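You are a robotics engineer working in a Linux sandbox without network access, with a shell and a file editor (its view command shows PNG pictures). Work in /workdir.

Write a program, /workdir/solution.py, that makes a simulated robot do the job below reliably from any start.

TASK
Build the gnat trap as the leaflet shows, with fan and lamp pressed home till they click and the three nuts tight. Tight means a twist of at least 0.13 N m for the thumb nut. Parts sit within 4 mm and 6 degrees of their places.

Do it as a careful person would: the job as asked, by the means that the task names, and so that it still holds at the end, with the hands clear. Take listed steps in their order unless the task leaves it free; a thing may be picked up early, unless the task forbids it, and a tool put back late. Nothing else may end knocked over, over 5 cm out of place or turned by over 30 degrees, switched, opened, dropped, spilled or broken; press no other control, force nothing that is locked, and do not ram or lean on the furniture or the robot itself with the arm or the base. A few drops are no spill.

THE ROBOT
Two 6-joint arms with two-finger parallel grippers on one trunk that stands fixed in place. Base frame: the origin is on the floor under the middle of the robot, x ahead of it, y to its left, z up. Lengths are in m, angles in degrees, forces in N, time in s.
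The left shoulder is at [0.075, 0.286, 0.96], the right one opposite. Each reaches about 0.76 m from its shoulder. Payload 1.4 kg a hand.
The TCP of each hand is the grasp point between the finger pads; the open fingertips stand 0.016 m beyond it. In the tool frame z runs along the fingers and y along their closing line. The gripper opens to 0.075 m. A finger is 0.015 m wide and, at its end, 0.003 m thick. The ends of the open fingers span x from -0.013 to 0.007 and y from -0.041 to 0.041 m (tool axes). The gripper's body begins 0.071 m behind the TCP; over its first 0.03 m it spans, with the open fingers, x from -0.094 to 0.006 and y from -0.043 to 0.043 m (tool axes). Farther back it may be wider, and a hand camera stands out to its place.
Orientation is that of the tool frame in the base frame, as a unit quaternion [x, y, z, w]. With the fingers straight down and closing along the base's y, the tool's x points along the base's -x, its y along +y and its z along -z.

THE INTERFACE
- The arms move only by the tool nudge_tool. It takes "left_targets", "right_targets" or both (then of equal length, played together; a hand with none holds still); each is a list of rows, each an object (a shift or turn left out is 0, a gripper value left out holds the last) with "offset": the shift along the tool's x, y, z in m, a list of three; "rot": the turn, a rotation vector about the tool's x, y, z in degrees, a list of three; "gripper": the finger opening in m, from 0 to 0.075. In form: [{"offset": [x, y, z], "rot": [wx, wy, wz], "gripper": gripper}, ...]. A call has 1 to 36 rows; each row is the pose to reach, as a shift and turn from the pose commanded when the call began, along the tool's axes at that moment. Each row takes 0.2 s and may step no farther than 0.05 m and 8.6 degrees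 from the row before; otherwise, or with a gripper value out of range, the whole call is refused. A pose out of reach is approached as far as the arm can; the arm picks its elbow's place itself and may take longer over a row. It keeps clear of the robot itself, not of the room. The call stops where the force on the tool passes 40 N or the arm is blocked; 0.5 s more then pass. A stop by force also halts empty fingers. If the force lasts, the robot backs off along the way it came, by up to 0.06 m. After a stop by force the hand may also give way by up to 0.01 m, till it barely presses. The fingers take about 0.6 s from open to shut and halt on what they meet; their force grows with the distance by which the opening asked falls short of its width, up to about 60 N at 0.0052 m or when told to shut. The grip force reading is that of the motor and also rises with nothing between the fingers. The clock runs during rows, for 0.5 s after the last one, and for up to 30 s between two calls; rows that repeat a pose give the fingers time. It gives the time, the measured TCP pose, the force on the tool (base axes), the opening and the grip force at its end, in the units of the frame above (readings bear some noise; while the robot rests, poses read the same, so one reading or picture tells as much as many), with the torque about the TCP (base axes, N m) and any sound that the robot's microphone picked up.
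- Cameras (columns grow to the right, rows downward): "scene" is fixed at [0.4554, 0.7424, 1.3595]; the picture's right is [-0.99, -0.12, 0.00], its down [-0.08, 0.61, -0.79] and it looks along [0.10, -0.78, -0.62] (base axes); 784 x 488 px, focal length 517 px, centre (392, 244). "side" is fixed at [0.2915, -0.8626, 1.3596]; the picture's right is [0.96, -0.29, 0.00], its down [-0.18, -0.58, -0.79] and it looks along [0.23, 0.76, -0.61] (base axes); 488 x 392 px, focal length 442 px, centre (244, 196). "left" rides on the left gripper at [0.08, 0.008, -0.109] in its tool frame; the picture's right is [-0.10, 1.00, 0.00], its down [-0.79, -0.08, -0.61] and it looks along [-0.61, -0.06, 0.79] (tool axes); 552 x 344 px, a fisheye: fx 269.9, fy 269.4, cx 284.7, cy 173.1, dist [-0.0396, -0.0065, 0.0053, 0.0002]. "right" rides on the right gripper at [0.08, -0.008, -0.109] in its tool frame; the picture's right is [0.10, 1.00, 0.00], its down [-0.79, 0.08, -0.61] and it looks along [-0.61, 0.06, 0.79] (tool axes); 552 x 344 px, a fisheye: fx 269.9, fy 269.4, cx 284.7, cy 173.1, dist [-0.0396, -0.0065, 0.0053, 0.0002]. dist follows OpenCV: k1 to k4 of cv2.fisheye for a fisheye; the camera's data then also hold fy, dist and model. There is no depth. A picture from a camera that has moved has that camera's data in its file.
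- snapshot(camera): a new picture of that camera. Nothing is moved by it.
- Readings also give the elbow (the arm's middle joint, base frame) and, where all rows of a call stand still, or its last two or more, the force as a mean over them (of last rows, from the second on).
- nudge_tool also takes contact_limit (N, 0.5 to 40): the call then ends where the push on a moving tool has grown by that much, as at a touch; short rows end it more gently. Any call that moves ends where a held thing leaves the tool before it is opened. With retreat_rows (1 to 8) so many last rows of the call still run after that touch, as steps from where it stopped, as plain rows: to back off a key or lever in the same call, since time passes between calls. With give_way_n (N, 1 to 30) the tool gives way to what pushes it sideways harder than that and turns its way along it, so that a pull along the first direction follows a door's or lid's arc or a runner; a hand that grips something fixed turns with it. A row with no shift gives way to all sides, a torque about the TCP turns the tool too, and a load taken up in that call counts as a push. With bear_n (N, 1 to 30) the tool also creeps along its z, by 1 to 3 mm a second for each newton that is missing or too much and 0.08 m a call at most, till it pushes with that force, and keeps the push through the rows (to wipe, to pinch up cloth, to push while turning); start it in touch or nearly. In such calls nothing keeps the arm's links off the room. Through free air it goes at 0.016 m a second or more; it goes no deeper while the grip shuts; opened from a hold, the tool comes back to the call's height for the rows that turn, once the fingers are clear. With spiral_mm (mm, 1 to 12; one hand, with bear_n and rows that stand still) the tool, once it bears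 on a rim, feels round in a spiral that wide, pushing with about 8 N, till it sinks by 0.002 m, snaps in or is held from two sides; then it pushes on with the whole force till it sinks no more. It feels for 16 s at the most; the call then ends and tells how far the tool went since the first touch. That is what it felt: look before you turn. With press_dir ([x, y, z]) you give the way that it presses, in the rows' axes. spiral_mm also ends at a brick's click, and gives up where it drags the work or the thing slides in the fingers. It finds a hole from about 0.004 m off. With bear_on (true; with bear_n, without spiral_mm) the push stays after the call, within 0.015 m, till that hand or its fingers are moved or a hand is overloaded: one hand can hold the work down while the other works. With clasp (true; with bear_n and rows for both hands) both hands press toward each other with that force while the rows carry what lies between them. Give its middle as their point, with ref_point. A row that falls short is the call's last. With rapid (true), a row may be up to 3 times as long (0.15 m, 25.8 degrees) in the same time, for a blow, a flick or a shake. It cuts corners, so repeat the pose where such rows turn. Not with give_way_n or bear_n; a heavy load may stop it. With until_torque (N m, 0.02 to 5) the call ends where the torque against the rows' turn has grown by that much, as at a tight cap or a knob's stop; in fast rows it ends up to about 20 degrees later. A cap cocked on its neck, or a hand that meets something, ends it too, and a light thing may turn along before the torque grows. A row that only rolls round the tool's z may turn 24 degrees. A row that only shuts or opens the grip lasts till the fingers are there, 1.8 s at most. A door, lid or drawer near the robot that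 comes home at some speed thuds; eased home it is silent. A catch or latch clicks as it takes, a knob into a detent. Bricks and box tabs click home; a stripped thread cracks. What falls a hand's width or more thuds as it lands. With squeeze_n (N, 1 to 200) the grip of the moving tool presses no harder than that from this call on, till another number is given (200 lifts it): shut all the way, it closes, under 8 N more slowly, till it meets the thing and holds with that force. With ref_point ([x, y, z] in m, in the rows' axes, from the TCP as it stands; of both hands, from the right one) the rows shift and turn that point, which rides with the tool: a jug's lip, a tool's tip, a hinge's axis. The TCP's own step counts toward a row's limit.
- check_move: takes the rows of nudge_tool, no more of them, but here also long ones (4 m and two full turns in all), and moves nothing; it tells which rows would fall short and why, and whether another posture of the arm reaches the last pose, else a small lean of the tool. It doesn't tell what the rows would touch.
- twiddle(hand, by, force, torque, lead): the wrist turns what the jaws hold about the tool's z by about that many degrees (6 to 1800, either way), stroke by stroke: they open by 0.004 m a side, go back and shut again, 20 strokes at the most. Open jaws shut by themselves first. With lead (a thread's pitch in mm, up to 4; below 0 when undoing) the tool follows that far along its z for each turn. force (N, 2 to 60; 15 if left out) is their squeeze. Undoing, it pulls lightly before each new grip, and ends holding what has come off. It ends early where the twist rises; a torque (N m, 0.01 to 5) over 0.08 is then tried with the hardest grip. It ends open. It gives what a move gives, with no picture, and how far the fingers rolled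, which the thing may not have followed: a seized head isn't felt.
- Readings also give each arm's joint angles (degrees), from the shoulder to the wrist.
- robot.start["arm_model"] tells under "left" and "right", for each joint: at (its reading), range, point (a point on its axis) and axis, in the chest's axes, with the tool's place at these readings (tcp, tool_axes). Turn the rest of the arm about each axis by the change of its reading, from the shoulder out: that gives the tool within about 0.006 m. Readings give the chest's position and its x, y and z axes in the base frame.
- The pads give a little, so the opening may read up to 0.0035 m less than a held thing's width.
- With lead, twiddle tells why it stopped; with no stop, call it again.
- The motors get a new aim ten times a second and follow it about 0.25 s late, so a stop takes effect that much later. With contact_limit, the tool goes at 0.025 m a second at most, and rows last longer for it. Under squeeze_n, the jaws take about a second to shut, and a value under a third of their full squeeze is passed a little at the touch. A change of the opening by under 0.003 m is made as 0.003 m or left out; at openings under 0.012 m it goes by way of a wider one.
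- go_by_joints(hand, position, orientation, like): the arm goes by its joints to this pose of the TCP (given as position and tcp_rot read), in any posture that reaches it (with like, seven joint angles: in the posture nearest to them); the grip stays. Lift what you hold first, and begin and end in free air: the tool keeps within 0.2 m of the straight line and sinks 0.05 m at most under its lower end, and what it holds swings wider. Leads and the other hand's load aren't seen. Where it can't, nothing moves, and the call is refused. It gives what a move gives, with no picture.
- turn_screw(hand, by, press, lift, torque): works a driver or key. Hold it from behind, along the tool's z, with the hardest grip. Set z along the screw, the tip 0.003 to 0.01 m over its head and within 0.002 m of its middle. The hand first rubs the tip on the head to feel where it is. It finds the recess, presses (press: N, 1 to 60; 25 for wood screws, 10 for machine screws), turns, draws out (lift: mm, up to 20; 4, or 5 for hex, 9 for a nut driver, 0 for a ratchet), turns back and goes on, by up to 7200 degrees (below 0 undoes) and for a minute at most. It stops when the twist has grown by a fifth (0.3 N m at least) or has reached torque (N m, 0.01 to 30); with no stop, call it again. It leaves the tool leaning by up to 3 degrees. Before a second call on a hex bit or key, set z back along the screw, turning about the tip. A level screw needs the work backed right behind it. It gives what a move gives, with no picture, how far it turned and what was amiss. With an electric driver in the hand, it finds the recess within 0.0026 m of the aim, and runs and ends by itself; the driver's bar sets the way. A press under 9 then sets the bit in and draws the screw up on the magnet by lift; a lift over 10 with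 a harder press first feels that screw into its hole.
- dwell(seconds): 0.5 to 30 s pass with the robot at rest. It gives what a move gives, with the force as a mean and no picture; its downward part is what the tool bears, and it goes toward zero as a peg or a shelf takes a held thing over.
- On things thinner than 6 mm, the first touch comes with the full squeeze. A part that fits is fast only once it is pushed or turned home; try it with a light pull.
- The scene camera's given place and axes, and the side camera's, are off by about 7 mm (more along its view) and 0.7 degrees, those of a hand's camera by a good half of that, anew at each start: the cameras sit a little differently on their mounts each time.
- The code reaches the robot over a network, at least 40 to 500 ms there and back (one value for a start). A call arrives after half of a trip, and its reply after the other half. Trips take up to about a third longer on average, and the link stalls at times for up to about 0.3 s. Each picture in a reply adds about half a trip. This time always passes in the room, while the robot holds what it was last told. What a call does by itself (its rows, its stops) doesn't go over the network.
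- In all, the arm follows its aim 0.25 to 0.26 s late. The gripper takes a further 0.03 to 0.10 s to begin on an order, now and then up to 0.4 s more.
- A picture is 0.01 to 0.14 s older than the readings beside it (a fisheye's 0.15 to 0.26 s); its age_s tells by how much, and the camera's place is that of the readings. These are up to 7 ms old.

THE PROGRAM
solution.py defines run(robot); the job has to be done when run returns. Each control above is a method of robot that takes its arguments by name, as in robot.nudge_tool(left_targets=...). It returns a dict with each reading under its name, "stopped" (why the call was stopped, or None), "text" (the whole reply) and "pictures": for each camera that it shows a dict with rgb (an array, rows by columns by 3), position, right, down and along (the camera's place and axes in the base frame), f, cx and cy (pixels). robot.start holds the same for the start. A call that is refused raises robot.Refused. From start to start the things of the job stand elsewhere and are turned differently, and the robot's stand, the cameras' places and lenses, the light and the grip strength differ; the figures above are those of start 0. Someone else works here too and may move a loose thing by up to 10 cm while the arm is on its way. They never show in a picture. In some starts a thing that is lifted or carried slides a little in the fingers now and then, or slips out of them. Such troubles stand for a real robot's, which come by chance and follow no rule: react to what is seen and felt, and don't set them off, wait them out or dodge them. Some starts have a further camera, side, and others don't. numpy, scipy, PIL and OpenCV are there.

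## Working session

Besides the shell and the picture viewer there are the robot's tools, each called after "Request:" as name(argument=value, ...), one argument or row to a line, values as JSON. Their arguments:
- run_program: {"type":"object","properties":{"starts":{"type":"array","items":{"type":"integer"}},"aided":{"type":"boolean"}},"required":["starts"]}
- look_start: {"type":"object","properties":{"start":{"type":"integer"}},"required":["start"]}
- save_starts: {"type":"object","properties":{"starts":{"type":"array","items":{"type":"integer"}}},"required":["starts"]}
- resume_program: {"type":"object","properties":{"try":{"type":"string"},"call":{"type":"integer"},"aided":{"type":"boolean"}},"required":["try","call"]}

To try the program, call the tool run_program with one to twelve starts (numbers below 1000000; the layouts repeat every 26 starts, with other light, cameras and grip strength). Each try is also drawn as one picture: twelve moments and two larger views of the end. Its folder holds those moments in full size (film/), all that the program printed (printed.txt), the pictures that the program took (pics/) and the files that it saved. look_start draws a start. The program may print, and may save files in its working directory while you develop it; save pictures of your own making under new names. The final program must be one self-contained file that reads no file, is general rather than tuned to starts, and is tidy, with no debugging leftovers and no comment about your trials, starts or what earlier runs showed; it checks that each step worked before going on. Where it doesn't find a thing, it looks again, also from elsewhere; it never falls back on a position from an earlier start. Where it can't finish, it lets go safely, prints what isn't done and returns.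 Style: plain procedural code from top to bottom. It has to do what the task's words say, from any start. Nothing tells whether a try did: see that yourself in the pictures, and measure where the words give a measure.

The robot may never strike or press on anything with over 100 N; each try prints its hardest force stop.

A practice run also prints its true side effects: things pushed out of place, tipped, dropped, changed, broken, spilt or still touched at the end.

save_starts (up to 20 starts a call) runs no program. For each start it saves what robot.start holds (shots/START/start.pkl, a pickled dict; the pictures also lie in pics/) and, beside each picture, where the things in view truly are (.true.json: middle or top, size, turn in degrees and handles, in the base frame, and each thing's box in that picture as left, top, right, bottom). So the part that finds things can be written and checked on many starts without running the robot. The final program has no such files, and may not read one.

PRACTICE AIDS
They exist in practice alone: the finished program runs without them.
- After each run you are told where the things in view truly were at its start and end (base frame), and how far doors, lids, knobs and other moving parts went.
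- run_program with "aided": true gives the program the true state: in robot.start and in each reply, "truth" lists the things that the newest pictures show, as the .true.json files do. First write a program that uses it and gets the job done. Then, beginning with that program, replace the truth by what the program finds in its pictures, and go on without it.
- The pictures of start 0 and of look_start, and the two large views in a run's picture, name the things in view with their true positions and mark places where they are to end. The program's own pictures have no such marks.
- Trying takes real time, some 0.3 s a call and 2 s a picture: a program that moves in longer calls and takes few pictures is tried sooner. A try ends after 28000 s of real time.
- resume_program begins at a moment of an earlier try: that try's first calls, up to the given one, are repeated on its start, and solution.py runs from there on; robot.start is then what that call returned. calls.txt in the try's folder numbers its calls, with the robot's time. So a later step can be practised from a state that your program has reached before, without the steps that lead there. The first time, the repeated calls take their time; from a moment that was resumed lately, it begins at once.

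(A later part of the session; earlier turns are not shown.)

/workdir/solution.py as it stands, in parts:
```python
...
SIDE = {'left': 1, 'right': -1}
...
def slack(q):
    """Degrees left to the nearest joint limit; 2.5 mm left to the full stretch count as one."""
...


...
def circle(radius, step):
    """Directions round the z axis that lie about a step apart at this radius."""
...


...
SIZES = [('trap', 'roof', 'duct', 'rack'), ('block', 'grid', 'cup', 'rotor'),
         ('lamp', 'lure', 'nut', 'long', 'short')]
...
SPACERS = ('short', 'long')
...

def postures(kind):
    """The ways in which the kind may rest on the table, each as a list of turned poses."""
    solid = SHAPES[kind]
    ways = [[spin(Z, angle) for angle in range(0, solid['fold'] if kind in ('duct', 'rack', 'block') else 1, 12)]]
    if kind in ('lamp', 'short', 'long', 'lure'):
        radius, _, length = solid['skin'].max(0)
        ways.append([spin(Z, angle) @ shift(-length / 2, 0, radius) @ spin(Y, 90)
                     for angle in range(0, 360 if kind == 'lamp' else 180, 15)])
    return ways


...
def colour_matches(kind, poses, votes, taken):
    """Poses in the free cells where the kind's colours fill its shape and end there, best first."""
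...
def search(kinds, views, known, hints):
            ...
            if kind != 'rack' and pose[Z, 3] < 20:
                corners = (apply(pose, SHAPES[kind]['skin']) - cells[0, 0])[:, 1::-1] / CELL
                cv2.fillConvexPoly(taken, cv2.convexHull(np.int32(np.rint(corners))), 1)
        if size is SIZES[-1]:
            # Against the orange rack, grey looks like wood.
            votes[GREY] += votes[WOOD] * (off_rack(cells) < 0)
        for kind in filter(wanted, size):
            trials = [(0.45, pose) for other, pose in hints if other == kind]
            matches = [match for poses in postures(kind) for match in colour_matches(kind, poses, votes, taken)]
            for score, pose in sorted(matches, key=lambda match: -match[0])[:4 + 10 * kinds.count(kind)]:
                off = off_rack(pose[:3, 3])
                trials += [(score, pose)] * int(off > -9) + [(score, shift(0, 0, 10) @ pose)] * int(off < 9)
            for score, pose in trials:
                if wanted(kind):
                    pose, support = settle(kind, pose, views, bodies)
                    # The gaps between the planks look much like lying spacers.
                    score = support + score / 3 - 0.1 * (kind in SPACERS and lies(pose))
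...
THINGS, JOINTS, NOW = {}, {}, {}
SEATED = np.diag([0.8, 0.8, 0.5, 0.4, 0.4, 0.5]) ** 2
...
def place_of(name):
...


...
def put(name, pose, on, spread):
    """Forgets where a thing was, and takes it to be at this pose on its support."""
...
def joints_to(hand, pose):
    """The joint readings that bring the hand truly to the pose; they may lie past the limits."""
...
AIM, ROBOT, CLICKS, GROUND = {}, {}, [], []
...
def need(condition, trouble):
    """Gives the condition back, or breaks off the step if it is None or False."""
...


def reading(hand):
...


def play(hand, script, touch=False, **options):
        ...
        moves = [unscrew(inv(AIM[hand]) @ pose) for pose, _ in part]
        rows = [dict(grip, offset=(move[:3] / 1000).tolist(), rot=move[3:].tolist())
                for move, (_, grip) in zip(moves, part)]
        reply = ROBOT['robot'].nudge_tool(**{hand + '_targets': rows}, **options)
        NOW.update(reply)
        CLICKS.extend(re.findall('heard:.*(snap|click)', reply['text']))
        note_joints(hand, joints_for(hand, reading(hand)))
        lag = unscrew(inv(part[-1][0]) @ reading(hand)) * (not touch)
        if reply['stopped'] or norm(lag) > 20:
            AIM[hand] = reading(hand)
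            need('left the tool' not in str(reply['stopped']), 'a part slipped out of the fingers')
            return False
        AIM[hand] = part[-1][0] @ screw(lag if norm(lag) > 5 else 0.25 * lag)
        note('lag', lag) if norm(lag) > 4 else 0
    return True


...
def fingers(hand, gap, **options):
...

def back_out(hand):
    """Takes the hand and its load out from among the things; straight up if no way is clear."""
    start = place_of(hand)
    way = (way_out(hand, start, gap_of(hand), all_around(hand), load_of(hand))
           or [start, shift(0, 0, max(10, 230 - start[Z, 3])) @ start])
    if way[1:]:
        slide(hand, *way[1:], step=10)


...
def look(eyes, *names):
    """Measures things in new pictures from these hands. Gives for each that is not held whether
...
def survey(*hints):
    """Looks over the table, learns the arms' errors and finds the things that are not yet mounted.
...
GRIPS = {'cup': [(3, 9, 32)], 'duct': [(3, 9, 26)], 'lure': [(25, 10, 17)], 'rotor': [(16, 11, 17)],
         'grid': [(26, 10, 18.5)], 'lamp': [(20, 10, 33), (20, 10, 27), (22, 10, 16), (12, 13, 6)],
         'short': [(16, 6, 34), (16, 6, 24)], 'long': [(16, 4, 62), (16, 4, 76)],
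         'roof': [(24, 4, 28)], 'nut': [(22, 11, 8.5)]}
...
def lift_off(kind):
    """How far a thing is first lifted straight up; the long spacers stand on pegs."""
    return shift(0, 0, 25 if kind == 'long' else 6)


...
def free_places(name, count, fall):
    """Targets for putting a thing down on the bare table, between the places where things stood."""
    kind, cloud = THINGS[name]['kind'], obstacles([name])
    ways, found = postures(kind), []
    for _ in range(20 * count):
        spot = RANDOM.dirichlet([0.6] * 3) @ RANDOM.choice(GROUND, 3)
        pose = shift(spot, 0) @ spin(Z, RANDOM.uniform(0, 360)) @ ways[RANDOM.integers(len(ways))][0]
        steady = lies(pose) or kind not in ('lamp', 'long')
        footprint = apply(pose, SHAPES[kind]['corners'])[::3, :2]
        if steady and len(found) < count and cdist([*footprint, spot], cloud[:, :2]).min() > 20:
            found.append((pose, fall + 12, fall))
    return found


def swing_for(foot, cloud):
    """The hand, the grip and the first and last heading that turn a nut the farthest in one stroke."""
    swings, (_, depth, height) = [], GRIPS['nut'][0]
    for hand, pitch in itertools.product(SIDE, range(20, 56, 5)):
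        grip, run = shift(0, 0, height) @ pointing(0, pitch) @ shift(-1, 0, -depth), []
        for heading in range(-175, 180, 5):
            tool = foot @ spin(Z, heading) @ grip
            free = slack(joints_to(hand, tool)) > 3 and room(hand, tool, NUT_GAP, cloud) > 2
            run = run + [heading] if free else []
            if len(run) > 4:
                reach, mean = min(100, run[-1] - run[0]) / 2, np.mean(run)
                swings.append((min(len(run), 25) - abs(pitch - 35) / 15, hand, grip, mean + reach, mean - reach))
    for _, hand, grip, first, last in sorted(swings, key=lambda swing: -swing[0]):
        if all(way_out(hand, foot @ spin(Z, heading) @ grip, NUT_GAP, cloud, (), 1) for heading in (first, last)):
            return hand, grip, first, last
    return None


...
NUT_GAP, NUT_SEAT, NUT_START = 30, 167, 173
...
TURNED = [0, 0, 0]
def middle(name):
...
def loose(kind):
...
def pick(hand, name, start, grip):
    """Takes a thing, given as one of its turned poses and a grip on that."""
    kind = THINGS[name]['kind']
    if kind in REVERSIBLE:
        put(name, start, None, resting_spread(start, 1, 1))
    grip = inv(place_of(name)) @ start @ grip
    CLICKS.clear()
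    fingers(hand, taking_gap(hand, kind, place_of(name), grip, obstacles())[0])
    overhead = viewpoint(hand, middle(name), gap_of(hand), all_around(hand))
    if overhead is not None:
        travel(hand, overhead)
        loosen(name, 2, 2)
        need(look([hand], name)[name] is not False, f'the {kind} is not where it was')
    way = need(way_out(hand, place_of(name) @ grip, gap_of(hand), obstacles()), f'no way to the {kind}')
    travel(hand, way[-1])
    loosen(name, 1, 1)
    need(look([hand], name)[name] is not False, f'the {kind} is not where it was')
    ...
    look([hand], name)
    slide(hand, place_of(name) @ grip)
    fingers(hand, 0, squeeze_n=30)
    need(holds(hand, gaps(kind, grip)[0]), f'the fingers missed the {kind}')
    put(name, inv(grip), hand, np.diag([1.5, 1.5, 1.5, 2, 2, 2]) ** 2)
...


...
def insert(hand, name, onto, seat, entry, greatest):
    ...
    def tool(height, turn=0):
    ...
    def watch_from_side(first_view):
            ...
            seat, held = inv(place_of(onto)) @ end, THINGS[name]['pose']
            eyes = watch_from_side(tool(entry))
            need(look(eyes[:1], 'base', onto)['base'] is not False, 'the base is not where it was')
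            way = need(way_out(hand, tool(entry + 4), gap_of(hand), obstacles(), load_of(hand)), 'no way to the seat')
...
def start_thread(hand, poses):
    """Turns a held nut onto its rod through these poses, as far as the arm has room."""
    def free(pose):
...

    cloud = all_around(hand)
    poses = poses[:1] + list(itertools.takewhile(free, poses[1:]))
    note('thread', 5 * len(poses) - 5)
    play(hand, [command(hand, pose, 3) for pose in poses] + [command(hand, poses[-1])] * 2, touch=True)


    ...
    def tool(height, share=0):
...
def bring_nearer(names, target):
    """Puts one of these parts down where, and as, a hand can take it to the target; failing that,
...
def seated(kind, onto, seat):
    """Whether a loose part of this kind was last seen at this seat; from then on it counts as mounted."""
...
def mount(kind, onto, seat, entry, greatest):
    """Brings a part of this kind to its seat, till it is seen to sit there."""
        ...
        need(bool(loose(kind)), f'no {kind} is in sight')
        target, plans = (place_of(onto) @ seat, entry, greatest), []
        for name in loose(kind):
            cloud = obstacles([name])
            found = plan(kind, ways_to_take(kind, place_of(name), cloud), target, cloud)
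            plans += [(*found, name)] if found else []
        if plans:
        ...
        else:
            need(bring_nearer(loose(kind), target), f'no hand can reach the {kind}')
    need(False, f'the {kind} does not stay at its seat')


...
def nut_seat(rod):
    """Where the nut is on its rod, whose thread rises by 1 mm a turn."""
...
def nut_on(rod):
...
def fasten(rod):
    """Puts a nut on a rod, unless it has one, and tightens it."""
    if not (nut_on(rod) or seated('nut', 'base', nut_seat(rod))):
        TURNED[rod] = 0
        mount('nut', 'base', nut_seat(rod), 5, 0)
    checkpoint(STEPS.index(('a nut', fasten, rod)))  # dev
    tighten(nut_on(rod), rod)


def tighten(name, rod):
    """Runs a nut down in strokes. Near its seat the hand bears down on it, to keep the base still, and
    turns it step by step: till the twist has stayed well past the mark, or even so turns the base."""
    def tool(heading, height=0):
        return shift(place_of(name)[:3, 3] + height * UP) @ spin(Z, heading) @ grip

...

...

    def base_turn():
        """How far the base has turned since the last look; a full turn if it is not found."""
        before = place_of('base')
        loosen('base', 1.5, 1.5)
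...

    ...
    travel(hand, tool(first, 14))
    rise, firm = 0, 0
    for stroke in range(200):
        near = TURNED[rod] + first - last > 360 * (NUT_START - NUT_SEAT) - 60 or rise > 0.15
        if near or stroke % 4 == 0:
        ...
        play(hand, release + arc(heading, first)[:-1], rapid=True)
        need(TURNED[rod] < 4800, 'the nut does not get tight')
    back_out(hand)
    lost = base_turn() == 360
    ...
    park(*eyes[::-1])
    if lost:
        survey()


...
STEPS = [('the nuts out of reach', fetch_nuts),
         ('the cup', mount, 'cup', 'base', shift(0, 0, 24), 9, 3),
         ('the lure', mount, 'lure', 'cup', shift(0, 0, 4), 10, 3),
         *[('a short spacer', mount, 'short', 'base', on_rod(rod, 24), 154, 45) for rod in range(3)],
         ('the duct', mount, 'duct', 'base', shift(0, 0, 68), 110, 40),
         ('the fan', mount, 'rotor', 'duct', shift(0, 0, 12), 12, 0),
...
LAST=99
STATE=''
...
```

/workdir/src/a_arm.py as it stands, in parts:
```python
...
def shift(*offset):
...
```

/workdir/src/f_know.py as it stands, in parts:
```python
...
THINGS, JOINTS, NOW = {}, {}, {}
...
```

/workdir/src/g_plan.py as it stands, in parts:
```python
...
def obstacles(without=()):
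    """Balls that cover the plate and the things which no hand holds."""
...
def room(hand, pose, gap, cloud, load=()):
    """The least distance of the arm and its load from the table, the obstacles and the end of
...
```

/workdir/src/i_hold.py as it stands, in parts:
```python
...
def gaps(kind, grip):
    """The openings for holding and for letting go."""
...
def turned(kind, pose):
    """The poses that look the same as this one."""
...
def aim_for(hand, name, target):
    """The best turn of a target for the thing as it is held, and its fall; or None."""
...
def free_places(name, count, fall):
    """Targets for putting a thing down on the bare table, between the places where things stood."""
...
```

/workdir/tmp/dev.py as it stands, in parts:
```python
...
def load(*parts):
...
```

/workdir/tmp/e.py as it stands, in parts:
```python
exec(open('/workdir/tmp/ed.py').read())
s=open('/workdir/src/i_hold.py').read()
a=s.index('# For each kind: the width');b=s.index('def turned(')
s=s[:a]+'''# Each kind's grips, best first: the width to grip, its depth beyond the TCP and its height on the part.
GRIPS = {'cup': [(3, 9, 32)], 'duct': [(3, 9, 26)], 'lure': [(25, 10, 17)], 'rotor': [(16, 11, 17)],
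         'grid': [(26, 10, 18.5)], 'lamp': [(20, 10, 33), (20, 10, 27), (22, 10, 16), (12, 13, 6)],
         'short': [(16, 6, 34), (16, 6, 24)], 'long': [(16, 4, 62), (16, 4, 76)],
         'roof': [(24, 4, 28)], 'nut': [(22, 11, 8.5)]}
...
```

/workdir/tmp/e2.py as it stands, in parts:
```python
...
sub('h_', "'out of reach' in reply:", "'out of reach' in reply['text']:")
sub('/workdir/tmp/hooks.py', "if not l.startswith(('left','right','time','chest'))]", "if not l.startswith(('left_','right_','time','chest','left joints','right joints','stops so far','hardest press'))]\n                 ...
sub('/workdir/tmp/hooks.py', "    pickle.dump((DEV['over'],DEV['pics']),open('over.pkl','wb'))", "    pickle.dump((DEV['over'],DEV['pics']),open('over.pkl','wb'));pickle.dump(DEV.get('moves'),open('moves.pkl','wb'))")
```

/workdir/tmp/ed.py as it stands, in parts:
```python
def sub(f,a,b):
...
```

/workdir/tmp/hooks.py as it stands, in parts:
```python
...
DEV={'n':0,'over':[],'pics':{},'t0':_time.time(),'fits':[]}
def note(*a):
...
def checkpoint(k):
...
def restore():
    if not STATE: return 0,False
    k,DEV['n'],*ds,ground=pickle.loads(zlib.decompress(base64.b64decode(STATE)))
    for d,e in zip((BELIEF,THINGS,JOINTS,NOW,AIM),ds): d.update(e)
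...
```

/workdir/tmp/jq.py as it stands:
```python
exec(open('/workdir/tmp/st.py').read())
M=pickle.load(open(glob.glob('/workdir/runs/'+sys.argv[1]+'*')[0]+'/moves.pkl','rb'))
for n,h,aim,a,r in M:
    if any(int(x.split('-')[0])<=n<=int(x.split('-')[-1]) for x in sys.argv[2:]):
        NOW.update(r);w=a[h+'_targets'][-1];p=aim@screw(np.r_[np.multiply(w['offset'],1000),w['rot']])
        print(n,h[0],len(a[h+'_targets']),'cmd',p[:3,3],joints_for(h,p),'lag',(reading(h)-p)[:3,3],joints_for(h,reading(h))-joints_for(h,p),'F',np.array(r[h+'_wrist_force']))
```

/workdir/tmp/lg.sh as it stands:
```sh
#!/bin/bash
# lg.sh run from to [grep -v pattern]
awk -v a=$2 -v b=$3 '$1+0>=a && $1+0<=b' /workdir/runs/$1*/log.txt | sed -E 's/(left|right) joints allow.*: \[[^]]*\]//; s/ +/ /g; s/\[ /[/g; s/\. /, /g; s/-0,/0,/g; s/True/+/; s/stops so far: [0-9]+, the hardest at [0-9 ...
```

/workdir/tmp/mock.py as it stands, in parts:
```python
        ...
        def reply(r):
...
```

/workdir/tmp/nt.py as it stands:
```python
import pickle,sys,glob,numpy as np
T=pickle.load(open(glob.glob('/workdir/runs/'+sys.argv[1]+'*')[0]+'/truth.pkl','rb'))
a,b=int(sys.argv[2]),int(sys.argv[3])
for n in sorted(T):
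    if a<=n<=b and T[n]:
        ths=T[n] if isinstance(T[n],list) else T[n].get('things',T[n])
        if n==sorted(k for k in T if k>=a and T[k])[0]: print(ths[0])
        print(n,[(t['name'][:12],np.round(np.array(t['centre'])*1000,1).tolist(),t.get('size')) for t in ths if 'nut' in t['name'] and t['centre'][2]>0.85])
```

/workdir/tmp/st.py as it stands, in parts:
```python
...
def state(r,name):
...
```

```bash
cd /workdir; mv tmp/nt.py tmp/nuttruth.py; rm -rf tmp/__pycache__/nt.*; python3 tmp/jq.py 032_start62 735-746 | cut -c1-230
cat > tmp/rt.py <<'E'
exec(open('/workdir/tmp/st.py').read())
for r,c in (('032_start48',316),('032_start60',308)):
    state(r,'7')
    over,_=pickle.load(open(glob.glob('/workdir/runs/'+r+'*')[0]+'/over.pkl','rb'))
    o=[o for o in over if o[2]=='rotor' and o[0]<=c][-2:]
    hand='left' if '48' in r else 'right'
    o=[x for x in o if x[1]==hand][0]
    held=inv(o[6])@o[5];g=inv(held)
    print(r,'grip pos',g[:3,3],'pitch',math.degrees(math.acos(-g[Z,Z])),'toolZY',g[Z,Y],'tool x z',g[Z,X])
    THINGS['rotor'].update(pose=held,on=hand)
    cloud=obstacles()
    for fall in (0,8,30):
        P=free_places('rotor',10,fall)
        print(fall,len(P),[bool(aim_for(hand,'rotor',p)) for p in P])
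        p=P[0][0]
        print('  room',[round(max(room(hand,shift(0,0,fall)@t@g,gap,cloud) for t in turned('rotor',p)),1) for gap in gaps('rotor',g)])
E
python3 tmp/rt.py
```

```text
735 l 12 cmd [660.5  46.  202.3] [ 15.2  66.9  28.9  37.8  49.7 -37.1] lag [ 7.7 -4.2 12.2] [-0.1 -0.4  0.3 -3.5 -1.2  0.2] F [-5.4  2.3  0.4]
736 l 11 cmd [652.   30.8 202.1] [ 31.9  65.2  32.2  35.9 128.5  33.3] lag [ 1.1  1.8 -2. ] [-0.1  0.3 -0.1 -0.2  0.3 -0.1] F [-0.6  0.4 -2.4]
737 l 12 cmd [660.5  46.  202. ] [ 15.2  66.9  29.   37.8  49.7 -37.1] lag [18.6 -6.6 44.5] [-0.4 -1.4 -1.6 -6.5 -2.2  0.5] F [-5.   5.6 16.2]
738 l 11 cmd [652.   30.8 201.8] [ 31.9  65.1  32.3  35.8 128.5  33.3] lag [ 0.1 -1.   1.9] [ 0.  -0.3  0.4 -0.4 -0.1 -0.1] F [ 5.5 -4.1  0. ]
739 l 12 cmd [660.5  46.  201.8] [ 15.2  66.9  29.1  37.7  49.7 -37.1] lag [17.4 -3.9 42.4] [-0.6 -1.7 -0.8 -6.3 -2.5  0.6] F [-5.4  8.3 16.8]
740 l 11 cmd [652.   30.8 201.6] [ 31.9  65.1  32.4  35.8 128.5  33.3] lag [ 0.1  0.8 -0.6] [-0.  -0.2  0.6 -0.5  0.1 -0.3] F [-7.2  5.5 -1.8]
743 l 3 cmd [658.3  30.7 200.4] [ 31.6  71.3  20.3  41.9 128.2  33.2] lag [11.  -6.2 29.9] [ 0.1 -2.2  1.1 -4.9  0.7 -0.2] F [-4.4  2.3 16.6]
744 r 2 cmd [ 616.8 -128.3  211.6] [  5.8  54.1  49.9  43.2  35.6 -52.3] lag [-0.5 -0.   0.2] [ 0.1 -0.5  0.9 -0.6  0.3  0.3] F [0.2 0.2 0.6]
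745 r 24 cmd [ 234.5 -450.5  280.4] [-40.8 -12.  109.8  68.7  87.  -11.1] lag [381.9 320.5 -68.5] [ 46.5  65.7 -59.2 -25.8 -51.3 -41. ] F [0.8 0.3 0.9]
746 r 2 cmd [ 616.4 -130.   211.9] [  5.6  53.7  50.6  42.9  35.7 -52.1] lag [0.  0.1 0. ] [ 0. -0.  0. -0.  0.  0.] F [ 0.2 -0.9  1.2]
032_start48 grip pos [-6.3 -0.6 22.8] pitch 80.09781814676822 toolZY 0.011000310753246896 tool x z -0.9850413579941725
0 10 [False, False, False, False, False, False, False, False, False, False]
  room [-16.4, -16.4]
8 10 [False, False, False, False, False, False, False, False, False, False]
  room [np.float64(-30.8), np.float64(-30.8)]
30 10 [False, False, False, False, False, False, False, False, False, False]
  room [np.float64(-13.0), np.float64(-13.0)]
032_start60 grip pos [-12.1  -0.3  18. ] pitch 71.267460207768 toolZY 0.010584915721215131 tool x z -0.9469688848255936
0 10 [False, False, False, False, False, False, False, False, False, False]
  room [-26.0, -26.0]
8 10 [False, False, False, False, False, False, False, False, False, False]
  room [np.float64(-33.5), np.float64(-33.5)]
30 10 [False, False, False, False, False, False, False, False, False, False]
  room [np.float64(-11.5), np.float64(-11.5)]
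```

```bash
cd /workdir; cat tmp/ed.py; cat > tmp/e1.py <<'E'
exec(open('/workdir/tmp/ed.py').read())
sub('j_','''    """Turns a held nut onto its rod through these poses, as far as the arm has room."""''',
 '''    """Feels for the rod's tip with a held nut, in small circles, and turns it on through these poses,
    as far as the arm has room."""''')
sub('j_','''    poses = poses[:1] + list(itertools.takewhile(free, poses[1:]))
    note('thread', 5 * len(poses) - 5)
''','''    circles = [shift(radius * way) @ poses[0] for radius in (3.5, 2) for way in circle(radius, 1.8)]
    poses = [poses[0], *circles, poses[0], *itertools.takewhile(free, poses[1:])]
    note('thread', 5 * (len(poses) - len(circles)) - 10)
''')
sub('j_','''        target, plans = (place_of(onto) @ seat, entry, greatest), []
        for name in loose(kind):
''','''        target, plans = (place_of(onto) @ seat, entry, greatest), []
        # A part that lies amiss at the seat has to be taken up first.
        names = [name for name in loose(kind) if norm((middle(name) - target[0][:3, 3])[:2]) < 20] or loose(kind)
        for name in names:
''')
sub('j_',"need(bring_nearer(loose(kind), target)","need(bring_nearer(names, target)")
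sub('j_','''    """Puts a nut on a rod, unless it has one, and tightens it."""
    if not (nut_on(rod) or seated('nut', 'base', nut_seat(rod))):
        TURNED[rod] = 0
        mount('nut', 'base', nut_seat(rod), 5, 0)
    checkpoint(STEPS.index(('a nut', fasten, rod)))  # dev
    tighten(nut_on(rod), rod)
''','''    """Puts a nut on a rod, unless it has one, and tightens it. A nut that has slid down past the
    thread only spins, and is put on anew."""
    for _ in range(3):
        if not (nut_on(rod) or seated('nut', 'base', nut_seat(rod))):
            TURNED[rod] = 0
            mount('nut', 'base', nut_seat(rod), 5, 0)
        checkpoint(STEPS.index(('a nut', fasten, rod)))  # dev
        name = nut_on(rod)
        if tighten(name, rod):
            return
        put(name, place_of(name), None, SEATED)
        TURNED[rod] = 0
    need(False, 'the nut does not get tight')
''')
sub('j_','''    turns it step by step: till the twist has stayed well past the mark, or even so turns the base."""''',
'''    turns it step by step: till the twist has stayed well past the mark, or even so turns the base.
    Gives whether it got tight."""''')
sub('j_','''    rise, firm = 0, 0
    for stroke in range(200):
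''','''    rise, firm, tight = 0, 0, True
    for stroke in itertools.count():
''')
sub('j_','''        need(TURNED[rod] < 4800, 'the nut does not get tight')
''','''        if TURNED[rod] > (3300 if firm == 0 else 4800):
            tight = False
            break
''')
sub('j_','''    if lost:
        survey()''','''    if lost:
        survey()
    return tight''')
sub('i_','''    """How far a thing is first lifted straight up; the long spacers stand on pegs."""
    return shift(0, 0, 25 if kind == 'long' else 6)''','''    """How far a thing is first lifted straight up; the long spacers stand on pegs, a nut may be on a rod."""
    return shift(0, 0, {'long': 25, 'nut': 10}.get(kind, 6))''')
sub('e_','''def postures(kind):
    """The ways in which the kind may rest on the table, each as a list of turned poses."""''','''def postures(kind, may_lie):
    """The ways in which the kind may rest on the table, each as a list of turned poses."""''')
sub('e_',"    if kind in ('lamp', 'short', 'long', 'lure'):\n","    if may_lie:\n")
sub('e_',"""            matches = [match for poses in postures(kind) for match in colour_matches(kind, poses, votes, taken)]""",
"""            matches = [match for poses in postures(kind, kind in ('lamp', 'lure', *SPACERS))
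                       for match in colour_matches(kind, poses, votes, taken)]""")
sub('i_',"ways, found = postures(kind), []","ways, found = postures(kind, kind in SIZES[-1]), []")
sub('i_','''    """The hand, the grip and the first and last heading that turn a nut the farthest in one stroke."""
    swings, (_, depth, height) = [], GRIPS['nut'][0]
    for hand, pitch in itertools.product(SIDE, range(20, 56, 5)):
''','''    """The hand, the grip and the first and last heading that turn a nut the farthest in one stroke,
    if possible with the elbow well bent."""
    swings, (_, depth, height) = [], GRIPS['nut'][0]
    for hand, pitch, elbow in itertools.product(SIDE, range(20, 56, 5), (42, 0)):
''')
sub('i_','''            free = slack(joints_to(hand, tool)) > 3 and room(hand, tool, NUT_GAP, cloud) > 2
''','''            q = joints_to(hand, tool)
            free = slack(q) > 3 and q[2] > elbow and room(hand, tool, NUT_GAP, cloud) > 2
''')
sub('i_','''                swings.append((min(len(run), 25) - abs(pitch - 35) / 15, hand, grip, mean + reach, mean - reach))''',
'''                merit = min(len(run), 25) - abs(pitch - 35) / 15 + elbow / 6
                swings.append((merit, hand, grip, mean + reach, mean - reach))''')
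sub('h_','''        if reply['stopped'] or norm(lag) > 20:
            AIM[hand] = reading(hand)
            need('left the tool' not in str(reply['stopped']), 'a part slipped out of the fingers')
            return False
''','''        if reply['stopped']:
            AIM.update({side: reading(side) for side in SIDE})
            need('left the tool' not in str(reply['stopped']), 'a part slipped out of the fingers')
            return False
        if norm(lag) > 20:
            AIM[hand] = part[-1][0] if norm(NOW[hand + '_wrist_force']) > 14 else reading(hand)
            return False
''')
sub('j_',"""    fingers(hand, 0, squeeze_n=30)
    need(holds""","""    fingers(hand, 0, squeeze_n=55 if kind == 'rotor' else 30)
    need(holds""")
E
python3 tmp/e1.py; diff -r src old1/src_032 | grep -c '^[<>]'
cat > tmp/build.py <<'E'
import sys,glob,base64,zlib,pickle
# build.py LAST [state.pkl ...] [extra.py]; LAST may be +n (steps after the resumed one)
src='\n\n'.join(open(f).read().strip('\n')+'\n' for f in sorted(glob.glob('/workdir/src/*.py')))
state=[a for a in sys.argv[2:] if a.endswith('.pkl')];extra=[a for a in sys.argv[2:] if a.endswith('.py')]
b=[base64.b64encode(zlib.compress(open(s,'rb').read())).decode() for s in state]
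for s in state: print(s,'call',pickle.load(open(s,'rb'))[1])
out=src+''.join(open(e).read() for e in extra)+f'\nLAST={sys.argv[1]}\nSTATE={b!r}\n'+open('/workdir/tmp/hooks.py').read()
compile(out,'s','exec');open('/workdir/solution.py','w').write(out)
E
python3 - <<'E'
p='/workdir/tmp/hooks.py';s=open(p).read()
s=s.replace("k,DEV['n'],*ds,ground=pickle.loads(zlib.decompress(base64.b64decode(STATE)))","k,DEV['n'],*ds,ground=min((pickle.loads(zlib.decompress(base64.b64decode(s))) for s in STATE),key=lambda s:sum(norm(np.subtract(s[5][h+'_position'],NOW[h+'_position'])) for h in SIDE)+abs(s[5]['time']-NOW['time'])/1e4)\n    note('restored',k,ds[3]['time'],NOW['time'])")
open(p,'w').write(s)
E
for s in 48 60 57 46 62; do ls runs/032_start$s/state7_*; done; grep -n "^ *27[0-9]\|^ *26[0-9]" runs/032_start48/calls.txt | head -3; grep -n "nut_on(rod), rod\|def survey" src/*.py
```

```text
def sub(f,a,b):
    import glob
    f=glob.glob('/workdir/src/'+f+'*')[0] if '/' not in f else f
    s=open(f).read();assert s.count(a)==1,(f,s.count(a),a);open(f,'w').write(s.replace(a,b))
76
runs/032_start48/state7_274.pkl
runs/032_start48/state7_363.pkl
runs/032_start60/state7_266.pkl
runs/032_start60/state7_355.pkl
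runs/032_start57/state7_291.pkl
runs/032_start46/state7_256.pkl
runs/032_start62/state7_267.pkl
260:260 652.1 s nudge_tool
261:261 652.2 s snapshot
262:262 652.3 s snapshot
src/h_move.py:158:def survey_views():
src/h_move.py:177:def survey(*hints):
```

```bash
cd /workdir; python3 - <<'E'
exec(open('/workdir/tmp/ed.py').read())
sub('j_','''        name = nut_on(rod)
        if tighten(name, rod):
            return
        put(name, place_of(name), None, SEATED)
''','''        if tighten(nut_on(rod), rod):
            return
        put(nut_on(rod), place_of(nut_on(rod)), None, SEATED)
''')
E
python3 tmp/build.py 17 runs/032_start66/state16_600.pkl
# test of the recovery: no circles at the first insertion, early give-up
sed -i "s/for radius in (3.5, 2) for way/for radius in (3.5, 2)*(DEV['n']>640) for way/; s/(3300 if firm == 0/((280 if DEV['n']<670 else 500) if firm == 0/; s/for _ in range(3):\n        if not (nut_on/XX/" solution.py
python3 - <<'E'
p='/workdir/solution.py';s=open(p).read()
s=s.replace("        put(nut_on(rod), place_of(nut_on(rod)), None, SEATED)\n","        if DEV['n']>680: return\n        put(nut_on(rod), place_of(nut_on(rod)), None, SEATED)\n")
open(p,'w').write(s)
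E
grep -n "DEV\['n'\][<>]" solution.py | cut -c1-200
```

```text
runs/032_start66/state16_600.pkl call 600
1642:    circles = [shift(radius * way) @ poses[0] for radius in (3.5, 2)*(DEV['n']>640) for way in circle(radius, 1.8)]
1806:        if DEV['n']>680: return
1873:        if TURNED[rod] > ((280 if DEV['n']<670 else 500) if firm == 0 else 4800):
```

Request:
resume_program(
  try="032_start66",
  call=600,
  aided=true,
)

```text
start 66: the program ran to its end; ended at 1479 s after 91 calls; force stops 0; side effects: none; picture: runs/033_start66/film.png
truly, at the start (base frame, m): gnat trap base middle [0.637, -0.047, 0.807], turned 105.0 degrees; catch cup middle [0.447, 0.089, 0.74], turned -167.0 degrees; scent lure middle [0.362, 0.218, 0.732], turned -27.0 degrees; fan duct middle [0.595, 0.141, 0.737], turned 94.0 degrees; lamp grid middle [0.742, 0.275, 0.732], turned -160.0 degrees; rain roof middle [0.619, -0.288, 0.736], turned -93.0 degrees; short spacer middle [0.48, 0.006, 0.742], turned 13.0 degrees; long spacer middle [0.472, -0.187, 0.774], turned -88.0 degrees; short spacer middle [0.737, -0.335, 0.742], turned 80.0 degrees; long spacer middle [0.474, -0.237, 0.774], turned -88.0 degrees; short spacer middle [0.379, -0.35, 0.742], turned 145.0 degrees; long spacer middle [0.476, -0.287, 0.774], turned -88.0 degrees; fan rotor middle [0.416, 0.3, 0.73], turned 122.0 degrees; violet lamp middle [0.459, -0.068, 0.731], turned -168.0 degrees; thumb nut middle [0.36, -0.138, 0.726], turned 84.0 degrees; thumb nut middle [0.479, -0.373, 0.726], turned 41.0 degrees
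truly, at the end (base frame, m): gnat trap base middle [0.638, -0.049, 0.807], turned 99.0 degrees; catch cup middle [0.638, -0.049, 0.764], turned -172.0 degrees; scent lure middle [0.639, -0.049, 0.76], turned -30.0 degrees; fan duct middle [0.621, -0.051, 0.805], turned 99.0 degrees; lamp grid middle [0.636, -0.049, 0.828], turned 159.0 degrees; rain roof middle [0.637, -0.05, 0.898], turned -21.0 degrees; short spacer middle [0.678, -0.099, 0.766], turned 2.0 degrees; long spacer middle [0.66, 0.01, 0.838], turned -66.0 degrees; short spacer middle [0.66, 0.01, 0.766], turned 94.0 degrees; long spacer middle [0.574, -0.059, 0.838], turned -86.0 degrees; short spacer middle [0.574, -0.06, 0.766], turned -169.0 degrees; long spacer middle [0.678, -0.1, 0.838], turned -73.0 degrees; fan rotor middle [0.637, -0.048, 0.809], turned 63.0 degrees; violet lamp middle [0.636, -0.049, 0.849], turned -132.0 degrees; thumb nut middle [0.36, -0.138, 0.726], turned 84.0 degrees; thumb nut middle [0.479, -0.373, 0.726], turned 41.0 degrees
The gnat trap is built.
```

```bash
cd /workdir; ls runs | grep 033; W=170 tmp/lg.sh 033_start66 600 700 ' see . *[lr][0-9]+ base' | head -120
```

```text
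033_start66
 600 restored 16 1268.0 1268.0
 600 == step 16 a nut real 1618 cpu 1
 600 plan nut 12 right 52 1.2
 601 r 2 t1273 z285.4 F [2, -0.7 0.6] T-0.01 gap35.9/0 
 602 r 12 t1276 z128.1 F [-2.9 2.6 0.6] T0.08 gap35.9/0 
 603 see r603 nut12 + 0.88 49 [-1.3 1.1 -0.4 0, 0.1 0, ] chi 0
 604 r 25 t1282 z63.2 F [-1.6 1.1 1.4] T0.02 gap35.9/0 
 605 see r605 nut12 + 0.96 76 [1.1 -1.8 0.5 0, -0.1 0, ] chi 1
 606 r 6 t1284 z23.8 F [0.2 0.3 2.7] T0.01 gap35.9/0 
 607 see r607 nut12 + 0.77 81 [-0.6 0.1 -0.4 0, 0.1 0, ] chi 0
 608 r 2 t1285 z23.6 F [-0.1 0.6 0.2] T-0.01 gap35.9/0 
 609 r 2 t1287 z22.7 F [1.1 -0.3 2.4] T0.00 gap20.7/28 30 
 610 r 3 t1288 z31.7 F [2, -0.7 -2.3] T0.00 gap20.7/28 
 611 held nut12 [-1.1 -0.8 0.5 -0.1 3.4 0.1] 1.0 | still 1.0
 612 r 3 t1290 z46.8 F [1.1 -0.2 -2, ] T-0.02 gap20.7/28 
 613 r 36 t1298 z286.2 F [-7.1 -2.6 -1.5] T0.02 gap20.7/28 
 614 r 4 t1300 z229.5 F [7.9 2.4 0.2] T-0.05 gap20.7/29 
 615 held nut12 [-0.2 0.2 0.4 0.1 0.1 -0.2] 1.0 | still 1.0
 615 see r615 base + 0.62 222 [-1.9 -0.4 0, 0, 0, 0.5] chi 2
 616 l 2 t1302 z283.2 F [-0.7 1, -0.2] T0.00 gap75.0/0 
 617 l 22 t1307 z234.4 F [2.3 0.5 1.2] T0.03 gap75.0/0 
 618 see l618 base + 0.72 596 [-0.5 -2.7 0, -0.1 0, -0.2] chi 3
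 619 r 2 t1308 z226.3 F [-3, -0.1 -1.3] T0.01 gap20.7/28 
 620 r 2 t1309 z216.5 F [3.4 1.4 -0.2] T0.00 gap20.7/28 
 622 see l621 base + 0.68 596 [-0.1 0.1 0, 0, 0, 0, ] chi 0
 622 see r622 base + 0.63 251 [-0.5 0.4 0.9 0, 0, 0, ] chi 2
 622 held nut12 [-1.2 0, 1.8 0, -0.1 -0.1] 0.71 1.0 | still 0.71 1.0
 622 miss [0.8 -1, 12.6 -0.3 0.4 -0.1]
 623 r 3 t1313 z203.9 F [0.9 0.8 -0.2] T0.01 gap20.7/28 
 625 see l624 base + 0.69 596 [0, 0.1 0, 0, 0, 0, ] chi 0
 625 see r625 base + 0.61 381 [-0.9 0.1 -0.6 -0.1 0, 0.1] chi 2
 625 held nut12 [-0.3 0, 0.4 0, 0, 0, ] 0.69 1.0 | still 0.69 1.0
 625 miss [0.6 -1, 0.9 -0.3 0.1 0, ]
 626 r 2 t1316 z201.2 F [-0.3 0.1 0.2] T0.00 gap20.7/28 
 627 r 3 t1317 z199.1 F [3.6 1.2 2.7] T-0.04 gap20.6/27 
 627 down 0.0 [1, -0.1 1.1] 2.7
 627 thread 45
 628 r 13 t1321 z198.8 F [7, 3.4 0, ] T-0.05 gap19.7/27 
 629 r 2 t1322 z197.4 F [-4, -2.9 -0.9] T-0.02 gap26.9/0 
 630 r 10 t1324 z245.8 F [3.5 3.4 1.1] T0.02 gap26.9/0 
 632 see l631 base + 0.54 617 [1, 0.4 0, 0, 0, -1, ] chi 5
 632 see r632 base + 0.63 275 [2.1 -1.6 0.6 0, 0, -0.7] chi 6
 632 see l631 nut12 + 0.64 25 [-1.4 -0.3 0.8 0.7 -0.4 0, ] chi 1
 632 see r632 nut12 + 0.85 59 [-0.5 0.5 -0.4 -1.9 -0.7 0, ] chi 5
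 632 seen [+] [-1.8 0.2 0.5 -1.2 -1.1 0, ]
 633 r 27 t1332 z280.8 F [1.9 -1, 0.9] T-0.03 gap26.9/0 
 634 l 22 t1337 z284.3 F [0.3 0.7 1.1] T-0.02 gap75.0/0 
 634 == step 16 a nut real 1742 cpu 13
 634 plan turn nut 12 right 55 55.0 -15.0
 635 r 2 t1338 z280.9 F [-0.5 -1.6 0.6] T-0.04 gap29.8/0 
 636 l 2 t1339 z284.2 F [0, 1, 1.6] T0.00 gap75.0/0 
 637 l 24 t1345 z228.9 F [-1.4 1.2 0.4] T-0.03 gap75.0/0 
 638 r 26 t1351 z241.1 F [-4.8 -0.4 -1.4] T0.01 gap29.8/0 
 639 r 5 t1352 z213.9 F [-5.5 -1.3 -0.5] T0.03 gap29.8/0 
 641 see l640 base + 0.63 649 [0.3 -3.8 -0.9 -0.1 0.1 -1.5] chi 4
 641 see r641 base + 0.50 545 [1.3 -0.2 0.8 0, 0, 0.1] chi 2 0.56 552 [0.5 1.6 0.2 -0.1 0, 0.9] chi 1
 641 see l640 nut12 + 0.58 26 [0.5 0.2 -0.5 0.1 0, 0, ] chi 1
 641 see r641 nut12 + 0.85 82 [0, -0.1 0, 0.4 -0.1 0, ] chi 1
 641 nut z 172.59 0 turn 1.04 base [627.8 -44.8] -48.67
 642 r 6 t1355 z195.9 F [4.1 0.4 -0.9] T-0.05 gap29.8/0 
 643 r 11 t1358 z194.8 F [-3.5 -3.2 -0.5] T0.07 gap20.2/33 + 35 
 644 r 10 t1361 z199.4 F [-6.4 -1, -1.1] T-0.02 gap30.3/0 + 
 645 r 11 t1364 z196.3 F [-2.8 -4.4 0, ] T0.03 gap20.7/31 + 35 
 646 r 10 t1367 z198.3 F [-1.2 -0.8 0.4] T-0.02 gap30.8/0 + 
 647 r 11 t1370 z197.7 F [-3.2 -2.4 0.7] T0.01 gap19.6/34 + 35 
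 648 r 10 t1373 z198.2 F [-1.4 -0.3 0.9] T-0.02 gap29.6/0 + 
 649 r 11 t1376 z197.3 F [2.2 -1.2 0.5] T0.05 gap20.9/34 + 35 
 650 r 10 t1379 z197.1 F [-5.3 -0.3 0, ] T-0.01 gap29.9/0 + 
 652 see l651 base + 0.64 631 [0.2 -0.5 0, 0, 0, -1.2] chi 1
 652 see r652 base + 0.55 694 [1.8 -2.6 0.3 -0.2 0, -0.1] chi 10
 652 see l651 nut12 None 0.90 10 [-0.1 0, 0, 0, 0, 0, ] chi 0
 652 see r652 nut12 + 0.88 68 [0.1 0, -0.1 0, 0.2 0, ] chi 1
 652 nut z 172.15 280.0 turn 1.05 base [627.2 -46.2] -49.72
 653 r 3 t1381 z193.6 F [5.2 0.9 0.2] T-0.02 gap29.9/0 
 654 r 11 t1384 z192.8 F [-2.3 -3.3 0.4] T0.01 gap19.7/32 + 35 
 655 r 10 t1387 z197.6 F [8.9 1.7 -0.3] T-0.03 gap29.8/0 + 
 656 r 5 t1389 z230.3 F [3.8 0.7 0.4] T-0.06 gap29.8/0 
 658 see l657 base + 0.62 650 [0.4 -0.7 0, 0, 0, -1.2] chi 1
 658 see r658 base + 0.62 452 [0.5 -0.7 1.1 0, 0, 0, ] chi 3
 658 see l657 nut12 None 0.37 30 [0.2 0.1 -0.1 0, 0, 0, ] chi 0
 658 see r658 nut12 + 0.83 75 [-0.1 -0.5 0, 0.1 -0.1 0, ] chi 4
 658 tight False 172.02 350.0 base [627, -47.3] -50.81
 659 r 2 t1390 z240.1 F [4.4 0.8 1.2] T0.00 gap29.8/0 
 660 r 25 t1396 z284.7 F [0.5 -0.2 -0.5] T0.00 gap29.8/0 
 661 l 24 t1402 z283.5 F [-0.9 -0.5 0, ] T0.04 gap75.0/0 
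 661 == step 16 a nut real 1914 cpu 15
 661 plan turn nut 12 right 55 55.0 -20.0
 662 r 2 t1403 z284.3 F [1.2 -1.2 0.6] T-0.03 gap29.8/0 
 663 l 2 t1404 z283.6 F [-1.1 -0.6 -0.9] T-0.02 gap75.0/0 
 664 l 24 t1410 z230.5 F [-0.4 1, 0.2] T-0.03 gap75.0/0 
 665 r 25 t1415 z237.7 F [-9.3 -0.8 -1.9] T-0.02 gap29.8/0 
 666 r 5 t1417 z211.2 F [-4.2 -0.9 -0.5] T0.02 gap29.8/0 
 668 see l667 base + 0.63 655 [0, -1.4 -0.2 0, 0, -0.2] chi 1
 668 see r668 base + 0.55 602 [0.4 -0.6 0.6 0, 0, 0, ] chi 1
 668 see l667 nut12 + 0.85 33 [-0.2 -0.3 -1.1 0.1 0, 0, ] chi 4
 668 see r668 nut12 + 0.77 81 [0.1 -0.1 -0.1 0.4 -0.3 0, ] chi 2
 668 nut z 172.01 0 turn 0.17 base [626.3 -48.5] -50.99
 669 r 5 t1419 z192.8 F [-4.1 -0.4 -0.8] T-0.01 gap29.8/0 
 669 lag [4.1 0.5 1.2 -0.1 0.5 0.1]
 670 r 11 t1423 z195.5 F [-3.7 -1.7 0.8] T-0.01 gap20.9/33 + 35 
 671 r 10 t1426 z198.4 F [-7.4 -1.1 -1.7] T-0.01 gap29.9/0 + 
 672 r 11 t1429 z196.7 F [-9, -4, 0.1] T0.04 gap19.6/34 + 35 
 673 r 10 t1432 z198.4 F [-5.2 -1.7 -1.3] T0.00 gap30.4/0 + 
 674 r 11 t1435 z197.8 F [6.3 3.4 2.8] T0.05 gap20.7/31 + 35 
 675 r 10 t1438 z197.6 F [-5.2 -0.9 0, ] T-0.03 gap30.8/0 + 
 676 r 11 t1442 z196.5 F [-2.3 -1.9 0.7] T0.00 gap20.7/32 + 35 
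 677 r 10 t1445 z196.6 F [-6.5 -1.2 -0.6] T0.02 gap30.8/0 + 
 679 see l678 base + 0.60 631 [1.1 0.4 0.1 0, 0, -0.1] chi 1
 679 see r679 base + 0.59 733 [-0.7 -1.1 0.4 -0.1 0, 0.1] chi 3
 679 see l678 nut12 None 0.92 12 [0.2 0.1 0, 0, 0, 0, ] chi 0
 679 see r679 nut12 + 0.58 81 [0.1 0.2 -0.4 0.1 0, 0, ] chi 6
 679 nut z 171.91 300.0 turn 0.02 base [627, -49.] -51.01
 680 r 2 t1447 z197.1 F [-4.8 -0.8 0.6] T-0.02 gap30.8/0 
 681 r 11 t1450 z192.4 F [1.3 1.1 0.4] T0.03 gap19.6/32 + 35 
 682 r 10 t1453 z196.7 F [-5.5 -1.1 0, ] T0.01 gap29.6/0 + 
 683 r 11 t1456 z195.2 F [-2.3 -1.9 0.1] T0.04 gap20.7/32 + 35 
 684 r 10 t1459 z196.7 F [-3.7 -1.1 0.7] T-0.03 gap29.8/0 + 
 685 r 11 t1462 z194.9 F [-4.7 -2.4 0.6] T-0.02 gap20.1/31 + 35 
 686 r 10 t1466 z195.7 F [-3.8 -0.6 -0.4] T-0.04 gap29.9/0 + 
 687 r 5 t1467 z235.6 F [-2.2 -0.3 -0.6] T0.00 gap29.9/0 
```

```bash
cd /workdir; cat > tmp/nx.py <<'E'
import sys,os
# nx.py offx offy circles limit
ox,oy,c,lim=sys.argv[1:5]
os.system('cd /workdir; python3 tmp/build.py 17 runs/032_start66/state16_600.pkl')
p='/workdir/solution.py';s=open(p).read()
def r(a,b):
    global s
    assert s.count(a)==1,a;s=s.replace(a,b)
r("            eyes = watch_from_side(tool(entry))\n",f"            aside=shift(end[:3,:3]@[{ox},{oy},0]*(DEV['n']<630))\n            eyes = watch_from_side(tool(entry))\n")
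if c=='0': r("for radius in (3.5, 2) for way","for radius in (3.5, 2)*(DEV['n']>640) for way")
r("(3300 if firm == 0","(250 if firm == 0")
r("        put(nut_on(rod), place_of(nut_on(rod)), None, SEATED)\n",f"        if DEV['n']>{lim}: return\n        put(nut_on(rod), place_of(nut_on(rod)), None, SEATED)\n"
  "        THINGS[loose('nut')[0] if 0 else 'nut 12']['pose'][Z,3]=NUT_SEAT\n")
r("    return tight","    look(eyes,'base') if 0 else 0\n    return tight")
r("    back_out(hand)\n    lost","    base_turn()\n    back_out(hand)\n    lost")
open(p,'w').write(s)
E
python3 tmp/nx.py 2 0 0 0
```

```text
runs/032_start66/state16_600.pkl call 600
Traceback (most recent call last):
  File "/workdir/tmp/nx.py", line 14, in <module>
    r("    return tight","    look(eyes,'base') if 0 else 0\n    return tight")
    ~^^^^^^^^^^^^^^^^^^^^^^^^^^^^^^^^^^^^^^^^^^^^^^^^^^^^^^^^^^^^^^^^^^^^^^^^^^
  File "/workdir/tmp/nx.py", line 8, in r
    assert s.count(a)==1,a;s=s.replace(a,b)
           ^^^^^^^^^^^^^
AssertionError:     return tight
```

Request:
resume_program(
  try="032_start66",
  call=600,
)

```text
start 66: the program ran to its end; ended at 1641 s after 176 calls; force stops 0; side effects: none; picture: runs/034_start66/film.png
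truly, at the start (base frame, m): gnat trap base middle [0.637, -0.047, 0.807], turned 105.0 degrees; catch cup middle [0.447, 0.089, 0.74], turned -167.0 degrees; scent lure middle [0.362, 0.218, 0.732], turned -27.0 degrees; fan duct middle [0.595, 0.141, 0.737], turned 94.0 degrees; lamp grid middle [0.742, 0.275, 0.732], turned -160.0 degrees; rain roof middle [0.619, -0.288, 0.736], turned -93.0 degrees; short spacer middle [0.48, 0.006, 0.742], turned 13.0 degrees; long spacer middle [0.472, -0.187, 0.774], turned -88.0 degrees; short spacer middle [0.737, -0.335, 0.742], turned 80.0 degrees; long spacer middle [0.474, -0.237, 0.774], turned -88.0 degrees; short spacer middle [0.379, -0.35, 0.742], turned 145.0 degrees; long spacer middle [0.476, -0.287, 0.774], turned -88.0 degrees; fan rotor middle [0.416, 0.3, 0.73], turned 122.0 degrees; violet lamp middle [0.459, -0.068, 0.731], turned -168.0 degrees; thumb nut middle [0.36, -0.138, 0.726], turned 84.0 degrees; thumb nut middle [0.479, -0.373, 0.726], turned 41.0 degrees
truly, at the end (base frame, m): gnat trap base middle [0.637, -0.052, 0.807], turned 102.0 degrees; catch cup middle [0.637, -0.051, 0.764], turned -170.0 degrees; scent lure middle [0.637, -0.05, 0.76], turned -27.0 degrees; fan duct middle [0.621, -0.055, 0.805], turned 102.0 degrees; lamp grid middle [0.637, -0.05, 0.828], turned 160.0 degrees; rain roof middle [0.637, -0.052, 0.898], turned -18.0 degrees; short spacer middle [0.68, -0.1, 0.766], turned -10.0 degrees; long spacer middle [0.656, 0.009, 0.838], turned -60.0 degrees; short spacer middle [0.656, 0.009, 0.766], turned 94.0 degrees; long spacer middle [0.575, -0.065, 0.838], turned -77.0 degrees; short spacer middle [0.574, -0.065, 0.766], turned -165.0 degrees; long spacer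 middle [0.68, -0.099, 0.838], turned -75.0 degrees; violet lamp middle [0.637, -0.05, 0.849], turned -132.0 degrees; thumb nut middle [0.36, -0.138, 0.726], turned 84.0 degrees; thumb nut middle [0.479, -0.373, 0.726], turned 41.0 degrees; thumb nut middle [0.68, -0.099, 0.893], turned -26.0 degrees
The gnat trap is built.
```

```bash
cd /workdir; W=150 tmp/lg.sh 034_start66 625 642 ' see . *[lr][0-9]+ base'; W=150 tmp/lg.sh 034_start66 640 800 ' see | [rl] [0-9]+ t|idle' | tail -12; sed -i '/return tight/d' tmp/nx.py; python3 tmp/nx.py 2 0 0 0
```

```text
 625 r 2 t1316 z200.1 F [1.7 0.3 -0.4] T-0.03 gap19.6/26 
 625 lag [3.8 0.2 1.4 -0.2 0.3 -0.2]
 626 r 3 t1317 z199.0 F [0.1 0.1 4.1] T0.02 gap19.6/26 
 626 down 0.0 [0.2 0.1 0, ] 4.1
 626 thread 45
 627 r 31 t1324 z197.1 F [-6.9 -5.2 -4.7] T-0.02 gap19.6/25 
 628 r 2 t1325 z195.4 F [-1.7 -0.5 -0.7] T0.01 gap26.5/0 
 629 r 10 t1328 z245.1 F [5.7 4.5 1.8] T0.01 gap26.5/0 
 631 see l630 base + 0.59 633 [1.1 -0.9 0, 0, 0, 1.1] chi 7
 631 see r631 base + 0.65 279 [2.1 -0.5 0.6 0, 0, 0.1] chi 3
 631 see l630 nut12 + 0.79 34 [0.1 0.1 -2.3 2.2 1.4 0, ] chi 3
 631 see r631 nut12 + 0.63 59 [0.9 -0.6 0.9 -1.2 0.7 0, ] chi 16
 631 seen [+] [1, -0.6 -1.6 1.1 2, 0, ]
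 632 r 27 t1335 z283.1 F [0.9 -0.8 0.1] T-0.02 gap26.5/0 
 633 l 22 t1340 z283.9 F [-1.5 -1.3 -0.6] T0.00 gap75.0/0 
 633 == step 16 a nut real 155 cpu 14
 633 plan turn nut 12 right 55 55.0 -15.0
 634 r 2 t1341 z282.6 F [-0.2 0.2 0, ] T-0.01 gap29.6/0 
 635 l 2 t1342 z284.0 F [-0.9 -0.2 -1, ] T0.00 gap75.0/0 
 636 l 24 t1348 z230.4 F [0.8 0, 1.1] T-0.05 gap75.0/0 
 637 r 26 t1354 z241.9 F [-3.3 -1.1 -1.1] T-0.04 gap29.6/0 
 638 r 5 t1356 z213.2 F [-8.9 -2, -1, ] T-0.01 gap29.6/0 
 640 see l639 base + 0.66 651 [0.2 -2.3 -0.1 0, 0, 0.9] chi 1
 640 see r640 base + 0.61 548 [-1, 1.3 -0.2 0, 0, 0.2] chi 1
 640 see l639 nut12 + 0.95 20 [0.5 0.4 0.6 0, 0.1 0, ] chi 2
 640 see r640 nut12 + 0.88 80 [0.8 -1.7 -0.6 0.4 -0.1 0, ] chi 11
 640 nut z 172.95 0 turn 1.21 base [627, -44.3] -44.14
 641 r 6 t1358 z198.2 F [-2.8 -0.4 0.6] T0.02 gap29.6/0 
 642 r 11 t1361 z196.9 F [-4.1 -4.1 0.6] T-0.01 gap20.6/33 + 35 
 741 twist 2195.0 0.19 0.02 [4.2, 0.8, 18.3]
 744 twist 2210.0 0.2 0.05 [4.4, 0.3, 15.8]
 747 twist 2225.0 0.21 0.09 [1.8, -0.9, 16.1]
 750 twist 2240.0 0.21 0.13 [-0.1, -1.8, 17.0]
 753 nut z 166.99 2240.0 turn 0.04 base [625.8 -48.1] -47.31
 760 twist 2255.0 0.21 0.17 [0.8, -0.7, 16.6]
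 763 twist 2270.0 0.26 0.26 [4.3, 0.2, 17.7]
 766 twist 2285.0 0.31 0.4 [0.5, -0.9, 16.2]
 769 twist 2300.0 0.35 0.58 [0.0, -1.3, 17.6]
 773 tight False 166.96 2300.0 base [625.5 -47.8] -47.66
 776 == step 17 a nut real 1539 cpu 24
 776 == end real 1539 cpu 24
runs/032_start66/state16_600.pkl call 600
```

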